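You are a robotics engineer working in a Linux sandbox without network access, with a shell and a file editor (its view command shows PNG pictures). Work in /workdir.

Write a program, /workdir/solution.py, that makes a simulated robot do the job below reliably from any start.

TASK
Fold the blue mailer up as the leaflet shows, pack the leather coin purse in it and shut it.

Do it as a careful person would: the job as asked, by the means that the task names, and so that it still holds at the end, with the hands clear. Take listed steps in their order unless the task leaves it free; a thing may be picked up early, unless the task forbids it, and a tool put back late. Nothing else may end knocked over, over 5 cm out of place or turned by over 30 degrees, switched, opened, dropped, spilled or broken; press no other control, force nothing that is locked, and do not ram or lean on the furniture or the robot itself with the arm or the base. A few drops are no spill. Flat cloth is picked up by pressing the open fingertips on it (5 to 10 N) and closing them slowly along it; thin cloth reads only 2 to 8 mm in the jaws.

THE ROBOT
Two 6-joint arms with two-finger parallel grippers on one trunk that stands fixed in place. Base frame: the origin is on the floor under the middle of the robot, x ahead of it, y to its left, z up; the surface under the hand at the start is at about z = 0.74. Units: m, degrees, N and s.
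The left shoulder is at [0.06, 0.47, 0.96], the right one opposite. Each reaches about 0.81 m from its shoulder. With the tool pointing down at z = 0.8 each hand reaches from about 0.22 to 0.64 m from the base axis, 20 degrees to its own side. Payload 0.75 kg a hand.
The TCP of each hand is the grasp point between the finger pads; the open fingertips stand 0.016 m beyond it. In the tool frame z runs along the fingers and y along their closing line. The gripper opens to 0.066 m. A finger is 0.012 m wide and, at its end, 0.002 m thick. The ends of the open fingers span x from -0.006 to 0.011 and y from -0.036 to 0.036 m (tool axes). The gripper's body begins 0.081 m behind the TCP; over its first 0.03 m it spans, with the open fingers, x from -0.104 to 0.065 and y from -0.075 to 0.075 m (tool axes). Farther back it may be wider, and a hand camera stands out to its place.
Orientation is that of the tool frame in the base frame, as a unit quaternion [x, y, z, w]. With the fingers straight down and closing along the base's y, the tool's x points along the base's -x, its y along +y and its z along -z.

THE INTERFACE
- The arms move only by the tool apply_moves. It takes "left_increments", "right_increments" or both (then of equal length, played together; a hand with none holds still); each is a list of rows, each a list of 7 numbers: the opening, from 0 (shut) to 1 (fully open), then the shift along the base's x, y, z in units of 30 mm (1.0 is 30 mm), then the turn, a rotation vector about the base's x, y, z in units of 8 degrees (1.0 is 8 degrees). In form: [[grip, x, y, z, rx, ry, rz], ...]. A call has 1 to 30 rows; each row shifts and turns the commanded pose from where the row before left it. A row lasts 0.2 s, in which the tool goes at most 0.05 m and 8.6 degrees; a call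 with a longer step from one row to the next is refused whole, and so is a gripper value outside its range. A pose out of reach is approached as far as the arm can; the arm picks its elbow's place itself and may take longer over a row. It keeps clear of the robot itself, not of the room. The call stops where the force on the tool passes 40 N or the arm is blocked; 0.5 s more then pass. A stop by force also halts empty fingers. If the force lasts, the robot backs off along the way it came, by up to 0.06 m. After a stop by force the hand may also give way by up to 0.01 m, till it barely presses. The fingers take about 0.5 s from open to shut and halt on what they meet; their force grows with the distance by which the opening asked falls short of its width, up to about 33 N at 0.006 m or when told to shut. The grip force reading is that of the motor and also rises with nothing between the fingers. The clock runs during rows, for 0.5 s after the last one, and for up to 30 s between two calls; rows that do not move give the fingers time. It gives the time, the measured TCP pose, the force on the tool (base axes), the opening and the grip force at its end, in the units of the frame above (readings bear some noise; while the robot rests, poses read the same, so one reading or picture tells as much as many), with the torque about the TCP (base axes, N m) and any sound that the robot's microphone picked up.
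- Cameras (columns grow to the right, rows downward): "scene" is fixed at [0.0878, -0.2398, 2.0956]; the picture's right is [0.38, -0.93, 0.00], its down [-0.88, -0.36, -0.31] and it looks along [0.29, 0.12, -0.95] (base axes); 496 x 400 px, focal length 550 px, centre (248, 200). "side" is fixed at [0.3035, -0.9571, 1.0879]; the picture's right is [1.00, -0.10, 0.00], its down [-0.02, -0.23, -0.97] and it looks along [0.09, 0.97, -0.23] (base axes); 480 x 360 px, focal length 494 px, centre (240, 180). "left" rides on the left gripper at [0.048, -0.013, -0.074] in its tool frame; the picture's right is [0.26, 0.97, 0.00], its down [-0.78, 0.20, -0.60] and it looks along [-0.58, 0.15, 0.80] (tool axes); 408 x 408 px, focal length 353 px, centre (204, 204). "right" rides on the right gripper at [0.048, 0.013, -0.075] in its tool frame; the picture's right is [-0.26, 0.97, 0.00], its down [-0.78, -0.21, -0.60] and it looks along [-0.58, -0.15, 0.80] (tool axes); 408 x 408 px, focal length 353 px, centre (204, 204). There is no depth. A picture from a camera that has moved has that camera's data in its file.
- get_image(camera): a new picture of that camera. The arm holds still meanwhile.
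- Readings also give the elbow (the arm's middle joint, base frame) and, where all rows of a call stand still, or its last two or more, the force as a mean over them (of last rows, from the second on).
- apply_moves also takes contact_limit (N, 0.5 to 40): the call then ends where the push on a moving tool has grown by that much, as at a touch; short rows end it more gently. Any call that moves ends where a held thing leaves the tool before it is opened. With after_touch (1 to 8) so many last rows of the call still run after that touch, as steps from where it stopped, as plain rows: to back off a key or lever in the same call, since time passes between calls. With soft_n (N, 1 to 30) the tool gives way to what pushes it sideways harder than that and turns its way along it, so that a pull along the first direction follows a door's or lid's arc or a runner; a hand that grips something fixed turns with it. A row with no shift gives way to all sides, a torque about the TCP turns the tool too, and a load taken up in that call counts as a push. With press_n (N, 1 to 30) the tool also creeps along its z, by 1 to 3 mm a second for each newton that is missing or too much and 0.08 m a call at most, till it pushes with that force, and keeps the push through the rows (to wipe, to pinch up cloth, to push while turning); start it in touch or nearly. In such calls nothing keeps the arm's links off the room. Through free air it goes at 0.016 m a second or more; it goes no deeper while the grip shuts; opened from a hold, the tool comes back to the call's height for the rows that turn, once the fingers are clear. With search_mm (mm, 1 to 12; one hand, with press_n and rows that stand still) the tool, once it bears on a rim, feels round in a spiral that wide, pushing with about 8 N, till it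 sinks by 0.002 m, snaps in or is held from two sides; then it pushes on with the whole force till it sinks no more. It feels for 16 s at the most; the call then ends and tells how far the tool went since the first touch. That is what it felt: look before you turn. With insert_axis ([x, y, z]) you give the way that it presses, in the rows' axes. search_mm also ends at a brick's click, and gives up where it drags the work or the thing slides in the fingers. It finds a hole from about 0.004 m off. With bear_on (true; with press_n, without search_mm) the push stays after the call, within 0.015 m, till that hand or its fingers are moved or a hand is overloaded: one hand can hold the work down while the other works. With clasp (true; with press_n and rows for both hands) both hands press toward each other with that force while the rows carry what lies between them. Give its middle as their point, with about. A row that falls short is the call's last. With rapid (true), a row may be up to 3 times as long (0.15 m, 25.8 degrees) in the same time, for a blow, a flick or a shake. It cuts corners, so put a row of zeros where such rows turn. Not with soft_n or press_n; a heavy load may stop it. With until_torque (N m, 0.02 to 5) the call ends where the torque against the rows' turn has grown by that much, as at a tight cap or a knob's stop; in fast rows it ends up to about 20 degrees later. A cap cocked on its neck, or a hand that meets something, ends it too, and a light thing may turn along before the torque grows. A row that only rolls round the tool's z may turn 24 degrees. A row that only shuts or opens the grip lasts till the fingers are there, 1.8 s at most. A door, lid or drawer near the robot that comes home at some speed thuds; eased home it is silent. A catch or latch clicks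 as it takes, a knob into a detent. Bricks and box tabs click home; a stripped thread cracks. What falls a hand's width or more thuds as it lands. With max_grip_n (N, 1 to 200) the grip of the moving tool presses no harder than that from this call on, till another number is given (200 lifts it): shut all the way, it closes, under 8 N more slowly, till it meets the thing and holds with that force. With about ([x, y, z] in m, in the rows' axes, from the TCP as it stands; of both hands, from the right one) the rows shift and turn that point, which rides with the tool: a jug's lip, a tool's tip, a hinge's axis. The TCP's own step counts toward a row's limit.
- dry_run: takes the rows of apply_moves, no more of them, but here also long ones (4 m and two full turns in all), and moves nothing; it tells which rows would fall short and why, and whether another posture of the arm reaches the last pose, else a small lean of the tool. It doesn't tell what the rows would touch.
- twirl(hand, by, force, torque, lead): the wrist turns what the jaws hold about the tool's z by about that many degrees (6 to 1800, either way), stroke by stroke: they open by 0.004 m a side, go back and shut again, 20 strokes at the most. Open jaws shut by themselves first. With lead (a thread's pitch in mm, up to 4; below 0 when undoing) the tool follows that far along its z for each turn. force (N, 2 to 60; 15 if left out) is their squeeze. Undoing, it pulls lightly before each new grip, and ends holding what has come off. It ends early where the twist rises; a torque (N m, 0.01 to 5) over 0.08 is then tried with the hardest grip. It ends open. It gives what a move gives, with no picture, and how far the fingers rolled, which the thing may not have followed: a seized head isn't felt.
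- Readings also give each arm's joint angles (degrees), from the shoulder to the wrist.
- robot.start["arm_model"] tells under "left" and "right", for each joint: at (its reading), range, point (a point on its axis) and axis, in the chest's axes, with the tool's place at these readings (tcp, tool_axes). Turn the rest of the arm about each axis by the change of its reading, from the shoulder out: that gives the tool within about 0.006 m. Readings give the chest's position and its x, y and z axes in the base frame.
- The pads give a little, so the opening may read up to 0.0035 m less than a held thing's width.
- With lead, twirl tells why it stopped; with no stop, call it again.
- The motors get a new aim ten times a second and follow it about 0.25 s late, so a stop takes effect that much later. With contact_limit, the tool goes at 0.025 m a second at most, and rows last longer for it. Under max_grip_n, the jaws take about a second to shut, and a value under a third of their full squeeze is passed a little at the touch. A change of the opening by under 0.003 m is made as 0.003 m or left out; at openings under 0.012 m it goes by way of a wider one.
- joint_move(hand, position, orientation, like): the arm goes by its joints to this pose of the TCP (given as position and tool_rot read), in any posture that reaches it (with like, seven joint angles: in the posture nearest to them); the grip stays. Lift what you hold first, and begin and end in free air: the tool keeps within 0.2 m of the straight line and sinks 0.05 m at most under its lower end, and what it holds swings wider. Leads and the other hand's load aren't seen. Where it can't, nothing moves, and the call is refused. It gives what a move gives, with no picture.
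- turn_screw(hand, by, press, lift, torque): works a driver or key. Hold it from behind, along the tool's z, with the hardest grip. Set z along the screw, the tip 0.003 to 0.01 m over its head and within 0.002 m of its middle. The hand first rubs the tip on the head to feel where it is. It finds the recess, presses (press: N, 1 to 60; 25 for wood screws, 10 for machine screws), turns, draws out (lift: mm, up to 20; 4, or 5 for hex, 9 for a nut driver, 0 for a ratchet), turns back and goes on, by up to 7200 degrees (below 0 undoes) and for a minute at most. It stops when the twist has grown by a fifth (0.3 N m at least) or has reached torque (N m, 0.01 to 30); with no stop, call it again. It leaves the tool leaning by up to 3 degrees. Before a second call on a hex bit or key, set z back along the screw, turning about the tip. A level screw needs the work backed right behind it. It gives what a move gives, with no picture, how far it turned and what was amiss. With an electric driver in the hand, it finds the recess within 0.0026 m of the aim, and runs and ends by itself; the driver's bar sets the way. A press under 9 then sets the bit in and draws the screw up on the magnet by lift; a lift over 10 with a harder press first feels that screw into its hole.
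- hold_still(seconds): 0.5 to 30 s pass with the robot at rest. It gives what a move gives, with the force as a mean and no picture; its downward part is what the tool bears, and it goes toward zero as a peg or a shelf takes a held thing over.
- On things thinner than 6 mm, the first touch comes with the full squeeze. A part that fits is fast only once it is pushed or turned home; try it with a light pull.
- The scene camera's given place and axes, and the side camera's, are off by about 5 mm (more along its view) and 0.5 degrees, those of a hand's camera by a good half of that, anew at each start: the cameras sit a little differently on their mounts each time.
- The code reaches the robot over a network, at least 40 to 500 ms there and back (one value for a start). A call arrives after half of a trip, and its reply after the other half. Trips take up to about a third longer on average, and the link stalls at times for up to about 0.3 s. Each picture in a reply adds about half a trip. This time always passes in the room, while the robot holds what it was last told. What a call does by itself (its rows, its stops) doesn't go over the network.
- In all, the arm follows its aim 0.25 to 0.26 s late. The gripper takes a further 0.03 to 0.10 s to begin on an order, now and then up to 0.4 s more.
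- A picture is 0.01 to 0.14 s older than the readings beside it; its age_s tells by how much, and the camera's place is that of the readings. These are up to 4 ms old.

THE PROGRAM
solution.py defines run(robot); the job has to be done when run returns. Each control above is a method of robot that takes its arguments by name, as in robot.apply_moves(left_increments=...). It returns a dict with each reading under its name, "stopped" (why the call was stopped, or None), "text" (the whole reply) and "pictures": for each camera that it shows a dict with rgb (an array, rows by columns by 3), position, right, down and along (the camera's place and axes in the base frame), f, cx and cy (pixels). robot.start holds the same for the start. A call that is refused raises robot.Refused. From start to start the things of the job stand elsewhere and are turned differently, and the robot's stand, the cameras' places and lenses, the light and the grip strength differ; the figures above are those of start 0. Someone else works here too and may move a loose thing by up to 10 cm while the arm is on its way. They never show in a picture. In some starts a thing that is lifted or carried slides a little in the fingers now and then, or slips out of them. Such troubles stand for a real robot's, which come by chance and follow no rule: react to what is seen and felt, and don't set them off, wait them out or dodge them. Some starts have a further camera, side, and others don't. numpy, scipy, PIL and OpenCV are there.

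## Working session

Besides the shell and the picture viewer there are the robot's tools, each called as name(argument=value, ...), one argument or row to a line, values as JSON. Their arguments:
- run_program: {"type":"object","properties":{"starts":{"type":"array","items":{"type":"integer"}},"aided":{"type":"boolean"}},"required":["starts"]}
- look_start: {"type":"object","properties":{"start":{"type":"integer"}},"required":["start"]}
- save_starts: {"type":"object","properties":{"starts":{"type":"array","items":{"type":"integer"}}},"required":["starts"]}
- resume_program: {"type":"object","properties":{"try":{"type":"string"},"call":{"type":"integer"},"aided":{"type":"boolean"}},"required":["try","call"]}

Start 0 reads:
time_s: 0.0
left_position: [0.3505, 0.0491, 0.967]
left_tool_rot: [0.0, 1.0, 0.007, -0.004]
left_wrist_force: [-0.3, 0.9, 0.1]
left_moment: [-0.04, -0.05, 0.04]
left_width: 0.0661
left_grasp_force: 0.0
left_joint angles: [55.4, 33.5, 0.0, 58.6, 0.0, 88.9, 55.3]
left_elbow: [0.1821, 0.2929, 1.1769]
right_position: [0.3845, -0.3383, 1.071]
right_tool_rot: [-0.001, 1.0, -0.002, -0.004]
right_wrist_force: [0.4, 0.8, 0.6]
right_moment: [0.02, 0.02, 0.0]
right_width: 0.0661
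right_grasp_force: 0.0
right_joint angles: [22.1, -1.4, 0.0, 89.6, 0.0, 92.4, 22.0]
right_elbow: [0.1081, -0.45, 1.2609]
chest position: [-0.0001, -0.0001, 0.9602]
chest axes: [[1.0, 0.0, 0.0], [0.0, 1.0, 0.0], [0.0, 0.0, 1.0]]
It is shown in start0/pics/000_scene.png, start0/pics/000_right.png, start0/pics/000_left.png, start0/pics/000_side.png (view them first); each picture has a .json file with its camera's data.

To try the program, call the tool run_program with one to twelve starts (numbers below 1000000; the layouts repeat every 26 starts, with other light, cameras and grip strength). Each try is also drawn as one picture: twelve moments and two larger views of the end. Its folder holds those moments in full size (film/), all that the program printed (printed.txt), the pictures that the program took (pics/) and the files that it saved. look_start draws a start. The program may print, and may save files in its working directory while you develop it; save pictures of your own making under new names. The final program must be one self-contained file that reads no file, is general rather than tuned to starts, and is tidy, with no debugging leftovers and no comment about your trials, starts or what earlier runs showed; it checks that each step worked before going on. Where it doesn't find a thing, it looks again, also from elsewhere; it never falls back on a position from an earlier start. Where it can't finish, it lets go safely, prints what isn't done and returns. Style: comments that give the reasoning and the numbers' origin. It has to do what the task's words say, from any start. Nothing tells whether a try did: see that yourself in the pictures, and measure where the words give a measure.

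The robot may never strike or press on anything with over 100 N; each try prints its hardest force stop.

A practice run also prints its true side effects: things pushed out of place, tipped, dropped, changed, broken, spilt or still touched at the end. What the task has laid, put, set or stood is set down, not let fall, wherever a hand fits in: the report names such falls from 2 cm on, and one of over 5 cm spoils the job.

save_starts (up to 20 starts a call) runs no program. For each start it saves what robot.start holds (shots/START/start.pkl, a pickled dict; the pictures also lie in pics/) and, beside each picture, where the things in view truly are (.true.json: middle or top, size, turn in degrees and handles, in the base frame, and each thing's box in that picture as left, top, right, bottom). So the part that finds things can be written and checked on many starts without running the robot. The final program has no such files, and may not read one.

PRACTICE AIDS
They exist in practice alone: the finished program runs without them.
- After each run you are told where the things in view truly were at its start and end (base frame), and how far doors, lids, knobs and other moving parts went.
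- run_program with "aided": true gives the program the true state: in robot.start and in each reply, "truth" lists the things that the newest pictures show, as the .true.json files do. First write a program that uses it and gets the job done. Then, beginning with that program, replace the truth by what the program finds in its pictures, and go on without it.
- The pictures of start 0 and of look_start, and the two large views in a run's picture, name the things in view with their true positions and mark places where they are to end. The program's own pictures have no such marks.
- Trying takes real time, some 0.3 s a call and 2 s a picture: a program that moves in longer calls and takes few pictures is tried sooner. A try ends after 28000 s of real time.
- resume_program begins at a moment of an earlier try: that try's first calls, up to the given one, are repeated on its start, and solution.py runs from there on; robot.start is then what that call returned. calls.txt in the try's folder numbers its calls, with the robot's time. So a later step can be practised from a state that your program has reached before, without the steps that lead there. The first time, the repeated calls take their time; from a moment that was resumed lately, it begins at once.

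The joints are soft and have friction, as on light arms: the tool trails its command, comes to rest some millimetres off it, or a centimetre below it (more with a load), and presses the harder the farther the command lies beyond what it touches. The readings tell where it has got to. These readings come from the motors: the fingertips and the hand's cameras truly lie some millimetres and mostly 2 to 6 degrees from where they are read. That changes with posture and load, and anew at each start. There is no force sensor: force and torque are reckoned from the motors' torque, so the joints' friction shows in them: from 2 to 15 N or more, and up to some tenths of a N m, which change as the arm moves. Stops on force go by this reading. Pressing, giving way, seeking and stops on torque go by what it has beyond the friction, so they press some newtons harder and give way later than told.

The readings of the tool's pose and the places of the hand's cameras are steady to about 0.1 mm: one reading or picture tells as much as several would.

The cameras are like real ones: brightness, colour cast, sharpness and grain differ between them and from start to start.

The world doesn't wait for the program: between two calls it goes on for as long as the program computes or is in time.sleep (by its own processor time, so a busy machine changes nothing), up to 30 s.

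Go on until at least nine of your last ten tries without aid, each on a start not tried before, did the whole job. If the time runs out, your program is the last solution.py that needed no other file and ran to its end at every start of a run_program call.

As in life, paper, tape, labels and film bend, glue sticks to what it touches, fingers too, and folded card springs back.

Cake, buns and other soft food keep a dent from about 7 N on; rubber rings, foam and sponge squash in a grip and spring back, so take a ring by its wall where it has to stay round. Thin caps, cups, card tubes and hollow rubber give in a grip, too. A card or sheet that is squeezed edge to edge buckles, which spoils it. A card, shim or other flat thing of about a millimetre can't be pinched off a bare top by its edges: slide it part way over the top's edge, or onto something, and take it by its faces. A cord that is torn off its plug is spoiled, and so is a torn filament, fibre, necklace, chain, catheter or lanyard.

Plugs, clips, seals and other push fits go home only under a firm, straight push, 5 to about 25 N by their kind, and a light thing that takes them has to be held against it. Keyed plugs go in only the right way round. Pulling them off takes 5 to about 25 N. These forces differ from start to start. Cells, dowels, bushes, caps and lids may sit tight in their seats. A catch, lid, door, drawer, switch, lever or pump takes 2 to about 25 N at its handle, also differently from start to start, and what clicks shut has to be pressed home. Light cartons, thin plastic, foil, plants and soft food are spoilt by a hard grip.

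```bash
cd /workdir; ls -laR . | head -50; nproc; free -g; python3 --version
```

```text
.:
total 16
drwxr-xr-x  4 agent agent 4096 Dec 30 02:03 .
drwxr-xr-x 22 root  root  4096 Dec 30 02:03 ..
drwxr-xr-x  2 agent agent 4096 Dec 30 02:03 pics
drwxr-xr-x  3 agent agent 4096 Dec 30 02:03 start0

./pics:
total 8
drwxr-xr-x 2 agent agent 4096 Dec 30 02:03 .
drwxr-xr-x 4 agent agent 4096 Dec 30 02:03 ..

./start0:
total 12
drwxr-xr-x 3 agent agent 4096 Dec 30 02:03 .
drwxr-xr-x 4 agent agent 4096 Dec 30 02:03 ..
drwxr-xr-x 2 agent agent 4096 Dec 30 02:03 pics

./start0/pics:
total 1092
drwxr-xr-x 2 agent agent   4096 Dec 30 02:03 .
drwxr-xr-x 3 agent agent   4096 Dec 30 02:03 ..
-rw-r--r-- 1 agent agent    195 Jan  1  1970 000_left.json
-rw-r--r-- 1 agent agent 262948 Jan  1  1970 000_left.png
-rw-r--r-- 1 agent agent    200 Jan  1  1970 000_right.json
-rw-r--r-- 1 agent agent 177282 Jan  1  1970 000_right.png
-rw-r--r-- 1 agent agent    197 Jan  1  1970 000_scene.json
-rw-r--r-- 1 agent agent 345046 Jan  1  1970 000_scene.png
-rw-r--r-- 1 agent agent    198 Jan  1  1970 000_side.json
-rw-r--r-- 1 agent agent 298724 Jan  1  1970 000_side.png
2
               total        used        free      shared  buff/cache   available
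Mem:               3           0           3           0           0           3
Swap:              0           0           0
Python 3.13.15
```

View /workdir/start0/pics/000_scene.png

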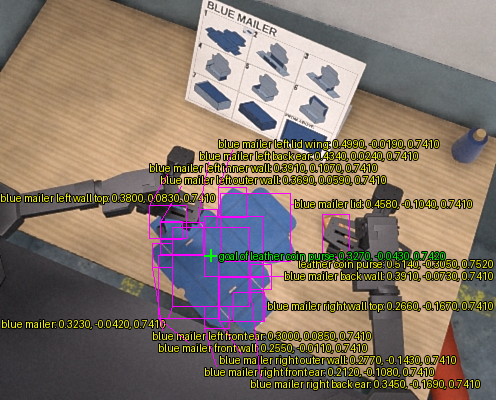

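View /workdir/start0/pics/000_right.png

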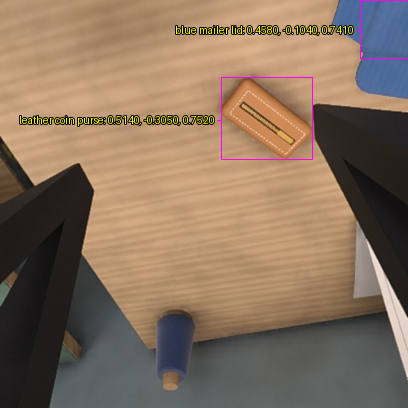

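View /workdir/start0/pics/000_left.png

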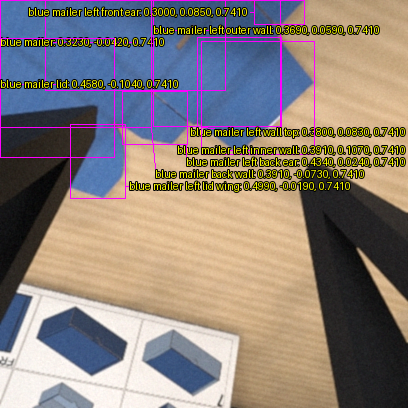

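View /workdir/start0/pics/000_side.png

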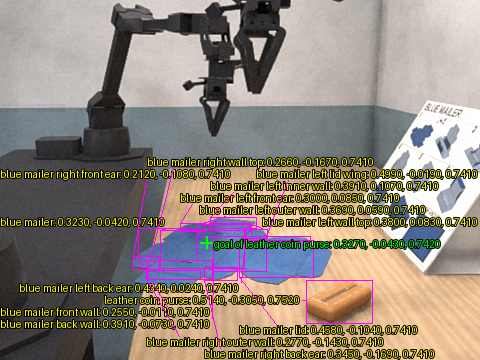

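save_starts(
  starts=[0,1,2,3,4,5,6,7,8,9,10,11,12,13,14,15,16,17,18,19],
)

```text
shots/0: start.pkl, pics/000_scene.true.json, pics/000_right.true.json, pics/000_left.true.json, pics/000_side.true.json
shots/1: start.pkl, pics/000_scene.true.json, pics/000_right.true.json, pics/000_left.true.json, pics/000_side.true.json
shots/2: start.pkl, pics/000_scene.true.json, pics/000_right.true.json, pics/000_left.true.json, pics/000_side.true.json
shots/3: start.pkl, pics/000_scene.true.json, pics/000_right.true.json, pics/000_left.true.json, pics/000_side.true.json
shots/4: start.pkl, pics/000_scene.true.json, pics/000_right.true.json, pics/000_left.true.json, pics/000_side.true.json
shots/5: start.pkl, pics/000_scene.true.json, pics/000_right.true.json, pics/000_left.true.json, pics/000_side.true.json
shots/6: start.pkl, pics/000_scene.true.json, pics/000_right.true.json, pics/000_left.true.json, pics/000_side.true.json
shots/7: start.pkl, pics/000_scene.true.json, pics/000_right.true.json, pics/000_left.true.json, pics/000_side.true.json
shots/8: start.pkl, pics/000_scene.true.json, pics/000_right.true.json, pics/000_left.true.json, pics/000_side.true.json
shots/9: start.pkl, pics/000_scene.true.json, pics/000_right.true.json, pics/000_left.true.json, pics/000_side.true.json
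shots/10: start.pkl, pics/000_scene.true.json, pics/000_right.true.json, pics/000_left.true.json, pics/000_side.true.json
shots/11: start.pkl, pics/000_scene.true.json, pics/000_right.true.json, pics/000_left.true.json, pics/000_side.true.json
shots/12: start.pkl, pics/000_scene.true.json, pics/000_right.true.json, pics/000_left.true.json, pics/000_side.true.json
shots/13: start.pkl, pics/000_scene.true.json, pics/000_right.true.json, pics/000_left.true.json, pics/000_side.true.json
shots/14: start.pkl, pics/000_scene.true.json, pics/000_right.true.json, pics/000_left.true.json, pics/000_side.true.json
shots/15: start.pkl, pics/000_scene.true.json, pics/000_right.true.json, pics/000_left.true.json, pics/000_side.true.json
shots/16: start.pkl, pics/000_scene.true.json, pics/000_right.true.json, pics/000_left.true.json, pics/000_side.true.json
shots/17: start.pkl, pics/000_scene.true.json, pics/000_right.true.json, pics/000_left.true.json, pics/000_side.true.json
shots/18: start.pkl, pics/000_scene.true.json, pics/000_right.true.json, pics/000_left.true.json, pics/000_side.true.json
shots/19: start.pkl, pics/000_scene.true.json, pics/000_right.true.json, pics/000_left.true.json, pics/000_side.true.json
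```

```bash
cd /workdir; cat start0/pics/*.json; pip list 2>/dev/null
```

```text
{"position": [0.3041, 0.0345, 1.041], "right": [-0.256, 0.9665, 0.017], "down": [0.7808, 0.1963, 0.5932], "along": [0.5699, 0.1652, -0.8049], "f": 353.0, "cx": 204.0, "cy": 204.0, "age_s": 0.034}{"position": [0.3361, -0.326, 1.1454], "right": [0.2544, 0.9671, -0.0044], "down": [0.7809, -0.2027, 0.5907], "along": [0.5704, -0.1537, -0.8069], "f": 353.0, "cx": 204.0, "cy": 204.0, "age_s": 0.052}{"position": [0.0878, -0.2398, 2.0956], "right": [0.377, -0.9262, 0.0], "down": [-0.8803, -0.3583, -0.3109], "along": [0.288, 0.1172, -0.9504], "f": 549.5, "cx": 248.0, "cy": 200.0, "age_s": 0.026}{"position": [0.3035, -0.9571, 1.0879], "right": [0.9952, -0.0977, 0.0], "down": [-0.0229, -0.2337, -0.972], "along": [0.0949, 0.9674, -0.2348], "f": 494.5, "cx": 240.0, "cy": 180.0, "age_s": 0.038}
```

save_starts(
  starts=[20,21,22,23,24,25],
)

```text
shots/20: start.pkl, pics/000_scene.true.json, pics/000_right.true.json, pics/000_left.true.json, pics/000_side.true.json
shots/21: start.pkl, pics/000_scene.true.json, pics/000_right.true.json, pics/000_left.true.json, pics/000_side.true.json
shots/22: start.pkl, pics/000_scene.true.json, pics/000_right.true.json, pics/000_left.true.json, pics/000_side.true.json
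shots/23: start.pkl, pics/000_scene.true.json, pics/000_right.true.json, pics/000_left.true.json, pics/000_side.true.json
shots/24: start.pkl, pics/000_scene.true.json, pics/000_right.true.json, pics/000_left.true.json, pics/000_side.true.json
shots/25: start.pkl, pics/000_scene.true.json, pics/000_right.true.json, pics/000_left.true.json, pics/000_side.true.json
```

```bash
cd /workdir; ls shots/0 shots/0/pics; cat shots/0/pics/000_scene.true.json; python3 -c "
import pickle
d=pickle.load(open('shots/0/start.pkl','rb'))
for k,v in d.items():
    if k!='pictures': print(k,':',v)
"; python3 -c "import numpy,scipy,cv2,PIL;print(numpy.__version__,scipy.__version__,cv2.__version__,PIL.__version__)"; python3 -c "import matplotlib"; python3 -c "import mujoco"
```

```text
shots/0:
pics
start.pkl

shots/0/pics:
000_left.json
000_left.png
000_left.true.json
000_right.json
000_right.png
000_right.true.json
000_scene.json
000_scene.png
000_scene.true.json
000_side.json
000_side.png
000_side.true.json
{"time_s": 0.0, "things": [{"name": "blue mailer", "centre": [0.323, -0.042, 0.741], "size": [0.174, 0.102, 0.002], "yaw": -115.0, "tilt": 0, "foot_top_z": [0.74, 0.742], "box": [172, 227, 249, 306]}, {"name": "leather coin purse", "centre": [0.514, -0.305, 0.752], "size": [0.104, 0.05, 0.024], "yaw": 37.0, "tilt": 0, "foot_top_z": [0.74, 0.764], "box": [322, 214, 349, 257]}, {"name": "blue mailer inside", "top": [0.327, -0.043, 0.742], "size": [0.132, 0.076], "yaw": -115.0}, {"name": "blue mailer left outer wall", "centre": [0.369, 0.059, 0.741], "moves": "turns", "axis": [0.91, -0.42, 0.0], "pivot": [0.359, 0.037, 0.741], "now": -0.0, "shut_open": [90.0, 0.0], "box": [160, 222, 203, 254]}, {"name": "blue mailer left wall top", "centre": [0.38, 0.083, 0.741], "moves": "turns", "axis":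 [0.91, -0.42, 0.0], "pivot": [0.379, 0.081, 0.741], "now": -0.0, "shut_open": [90.0, 0.0], "box": [160, 221, 182, 239]}, {"name": "blue mailer left front ear", "centre": [0.3, 0.085, 0.741], "handles": [[0.311, 0.099, 0.741]], "moves": "turns", "axis": [0.91, -0.42, 0.0], "pivot": [0.289, 0.066, 0.741], "now": -0.0, "shut_open": [90.0, 0.0], "box": [152, 243, 172, 267]}, {"name": "blue mailer left inner wall", "centre": [0.391, 0.107, 0.741], "handles": [[0.398, 0.121, 0.741]], "moves": "turns", "axis": [0.91, -0.42, 0.0], "pivot": [0.382, 0.086, 0.741], "now": 0.0, "shut_open": [90.0, 0.0], "box": [149, 205, 186, 238]}, {"name": "blue mailer left back ear", "centre": [0.434, 0.024, 0.741], "handles": [[0.438, 0.041, 0.741]], "moves": "turns", "axis": [0.91, -0.42, 0.0], "pivot": [0.427, 0.003, 0.741], "now": 0.0, "shut_open": [90.0, 0.0], "box": [199, 209, 217, 227]}, {"name": "blue mailer front wall", "centre": [0.255, -0.011, 0.741], "moves": "turns", "axis": [0.42, 0.91, 0.0], "pivot": [0.276, -0.02, 0.741], "now": 0.0, "shut_open": [90.0, 0.0], "box": [158, 255, 218, 318]}, {"name": "blue mailer back wall", "centre": [0.391, -0.073, 0.741], "moves": "turns", "axis": [-0.42, -0.91, 0.0], "pivot": [0.37, -0.063, 0.741], "now": -0.0, "shut_open": [90.0, 0.0], "box": [204, 216, 263, 276]}, {"name": "blue mailer left lid wing", "centre": [0.499, -0.019, 0.741], "handles": [[0.515, -0.011, 0.741]], "moves": "turns", "axis": [0.91, -0.42, 0.0], "pivot": [0.489, -0.033, 0.741], "now": 0.0, "shut_open": [90.0, 0.0], "box": [218, 187, 246, 217]}, {"name": "blue mailer lid", "centre": [0.458, -0.104, 0.741], "moves": "turns", "axis": [-0.42, -0.91, 0.0], "pivot": [0.413, -0.083, 0.741], "now": -0.0, "shut_open": [90.0, 0.0], "box": [220, 193, 290, 261]}, {"name": "blue mailer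 right outer wall", "centre": [0.277, -0.143, 0.741], "moves": "turns", "axis": [-0.91, 0.42, 0.0], "pivot": [0.287, -0.121, 0.741], "now": -0.0, "shut_open": [90.0, 0.0], "box": [219, 277, 263, 321]}, {"name": "blue mailer right front ear", "centre": [0.212, -0.108, 0.741], "handles": [[0.208, -0.125, 0.741]], "moves": "turns", "axis": [-0.91, 0.42, 0.0], "pivot": [0.219, -0.087, 0.741], "now": -0.0, "shut_open": [90.0, 0.0], "box": [204, 306, 229, 328]}, {"name": "blue mailer right back ear", "centre": [0.345, -0.169, 0.741], "handles": [[0.335, -0.183, 0.741]], "moves": "turns", "axis": [-0.91, 0.42, 0.0], "pivot": [0.357, -0.15, 0.741], "now": 0.0, "shut_open": [90.0, 0.0], "box": [250, 264, 271, 289]}, {"name": "blue mailer right wall top", "centre": [0.266, -0.167, 0.741], "moves": "turns", "axis": [-0.91, 0.42, 0.0], "pivot": [0.267, -0.164, 0.741], "now": 0.0, "shut_open": [90.0, 0.0], "box": [233, 292, 264, 321]}]}stopped : None
text : time_s: 0.0
left_position: [0.3505, 0.0491, 0.967]
left_tool_rot: [0.0, 1.0, 0.007, -0.004]
left_wrist_force: [-0.3, 0.9, 0.1]
left_moment: [-0.04, -0.05, 0.04]
left_width: 0.0661
left_grasp_force: 0.0
left_joint angles: [55.4, 33.5, 0.0, 58.6, 0.0, 88.9, 55.3]
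left_elbow: [0.1821, 0.2929, 1.1769]
right_position: [0.3845, -0.3383, 1.071]
right_tool_rot: [-0.001, 1.0, -0.002, -0.004]
right_wrist_force: [0.4, 0.8, 0.6]
right_moment: [0.02, 0.02, 0.0]
right_width: 0.0661
right_grasp_force: 0.0
right_joint angles: [22.1, -1.4, 0.0, 89.6, 0.0, 92.4, 22.0]
right_elbow: [0.1081, -0.45, 1.2609]
chest position: [-0.0001, -0.0001, 0.9602]
chest axes: [[1.0, 0.0, 0.0], [0.0, 1.0, 0.0], [0.0, 0.0, 1.0]]
time_s : 0.0
left_position : [0.3505, 0.0491, 0.967]
left_tool_rot : [0.0, 1.0, 0.007, -0.004]
left_wrist_force : [-0.3, 0.9, 0.1]
left_moment : [-0.04, -0.05, 0.04]
left_width : 0.0661
left_grasp_force : 0.0
left_joint angles : [55.4, 33.5, 0.0, 58.6, 0.0, 88.9, 55.3]
left_elbow : [0.1821, 0.2929, 1.1769]
right_position : [0.3845, -0.3383, 1.071]
right_tool_rot : [-0.001, 1.0, -0.002, -0.004]
right_wrist_force : [0.4, 0.8, 0.6]
right_moment : [0.02, 0.02, 0.0]
right_width : 0.0661
right_grasp_force : 0.0
right_joint angles : [22.1, -1.4, 0.0, 89.6, 0.0, 92.4, 22.0]
right_elbow : [0.1081, -0.45, 1.2609]
chest position : [-0.0001, -0.0001, 0.9602]
chest axes : [[1.0, 0.0, 0.0], [0.0, 1.0, 0.0], [0.0, 0.0, 1.0]]
arm_model : {'left': {'at': [55.4, 33.48, 0.0, 58.57, 0.01, 88.95, 55.32], 'range': [[-175.0, 175.0], [-104.0, 70.0], [0.0, 0.0], [2.0, 178.0], [-175.0, 175.0], [-105.0, 126.0], [-175.0, 175.0]], 'point': [[0.06, 0.47, -0.048], [0.06, 0.47, 0.0], [0.06, 0.47, 0.0], [0.1822, 0.2929, 0.2174], [0.2957, 0.1284, 0.2102], [0.3525, 0.0461, 0.2066], [0.3514, 0.0476, 0.1019]], 'axis': [[0.0, 0.0, -1.0], [0.8231, 0.5679, 0.0], [0.0, 0.0, 0.0], [0.8231, 0.5679, 0.0], [-0.5675, 0.8226, 0.0359], [0.8231, 0.5679, -0.0001], [0.0101, -0.0144, 0.9998]], 'slides': [False, False, False, False, False, False, False], 'tcp': [0.3505, 0.049, 0.0069], 'tool_axes':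 [[-1.0, 0.0005, 0.0093], [0.0006, 0.9999, 0.0143], [-0.0093, 0.0144, -0.9999]]}, 'right': {'at': [22.08, -1.4, 0.0, 89.59, 0.03, 92.4, 21.96], 'range': [[-175.0, 175.0], [-104.0, 70.0], [0.0, 0.0], [2.0, 178.0], [-175.0, 175.0], [-105.0, 126.0], [-175.0, 175.0]], 'point': [[0.06, -0.47, -0.0481], [0.06, -0.47, 0.0], [0.06, -0.47, 0.0], [0.1084, -0.4504, 0.3014], [0.2936, -0.3752, 0.3077], [0.3862, -0.3376, 0.3108], [0.3852, -0.338, 0.2061]], 'axis': [[0.0, 0.0, 1.0], [-0.376, 0.9266, 0.0], [0.0, 0.0, 0.0], [-0.376, 0.9266, 0.0], [0.9262, 0.3758, 0.0315], [-0.376, 0.9266, 0.0005], [-0.0097, -0.0034, -0.9999]], 'slides': [False, False, False, False, False, False, False], 'tcp': [0.3844, -0.3383, 0.1111], 'tool_axes': [[-1.0, -0.0014, 0.009], [-0.0015, 1.0, -0.0034], [-0.0089, -0.0034, -1.0]]}}
2.3.5 1.16.1 4.12.0 12.3.0Traceback (most recent call last):
  File "<string>", line 1, in <module>
    import matplotlib
ModuleNotFoundError: No module named 'matplotlib'
```

```bash
cd /workdir; mkdir -p v; cat > mont.py <<'E'
import sys,cv2,numpy as np
def mont(files,out,cols=4,scale=1.0,labels=None):
    ims=[cv2.imread(f) if isinstance(f,str) else f for f in files]
    ims=[cv2.resize(i,None,fx=scale,fy=scale,interpolation=cv2.INTER_CUBIC if scale>1 else cv2.INTER_AREA) for i in ims if i is not None]
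    h=max(i.shape[0] for i in ims);w=max(i.shape[1] for i in ims)
    rows=(len(ims)+cols-1)//cols
    M=np.zeros((rows*h,cols*w,3),np.uint8)
    for k,i in enumerate(ims):
        r,c=divmod(k,cols);M[r*h:r*h+i.shape[0],c*w:c*w+i.shape[1]]=i
        if labels: cv2.putText(M,str(labels[k]),(c*w+4,r*h+16),0,0.5,(0,255,255),1)
    cv2.imwrite(out,M)
if __name__=='__main__':
    import os
    mont(sys.argv[4:],sys.argv[1],int(sys.argv[2]),float(sys.argv[3]),[os.path.basename(f)[:-4] for f in sys.argv[4:]])
E
python3 -c "
from mont import *
mont([f'shots/{i}/pics/000_scene.png' for i in range(12)],'v/a.png',4,1,list(range(12)))
mont([f'shots/{i}/pics/000_scene.png' for i in range(12,26)],'v/b.png',4,1,list(range(12,26)))
im=cv2.imread('shots/0/pics/000_scene.png')
cv2.imwrite('v/c.png',cv2.resize(im[0:160,180:370],None,fx=6,fy=6,interpolation=cv2.INTER_CUBIC))
cv2.imwrite('v/d.png',cv2.resize(im[170:350,130:340],None,fx=5,fy=5,interpolation=cv2.INTER_CUBIC))
"
```

```text
(no output)
```

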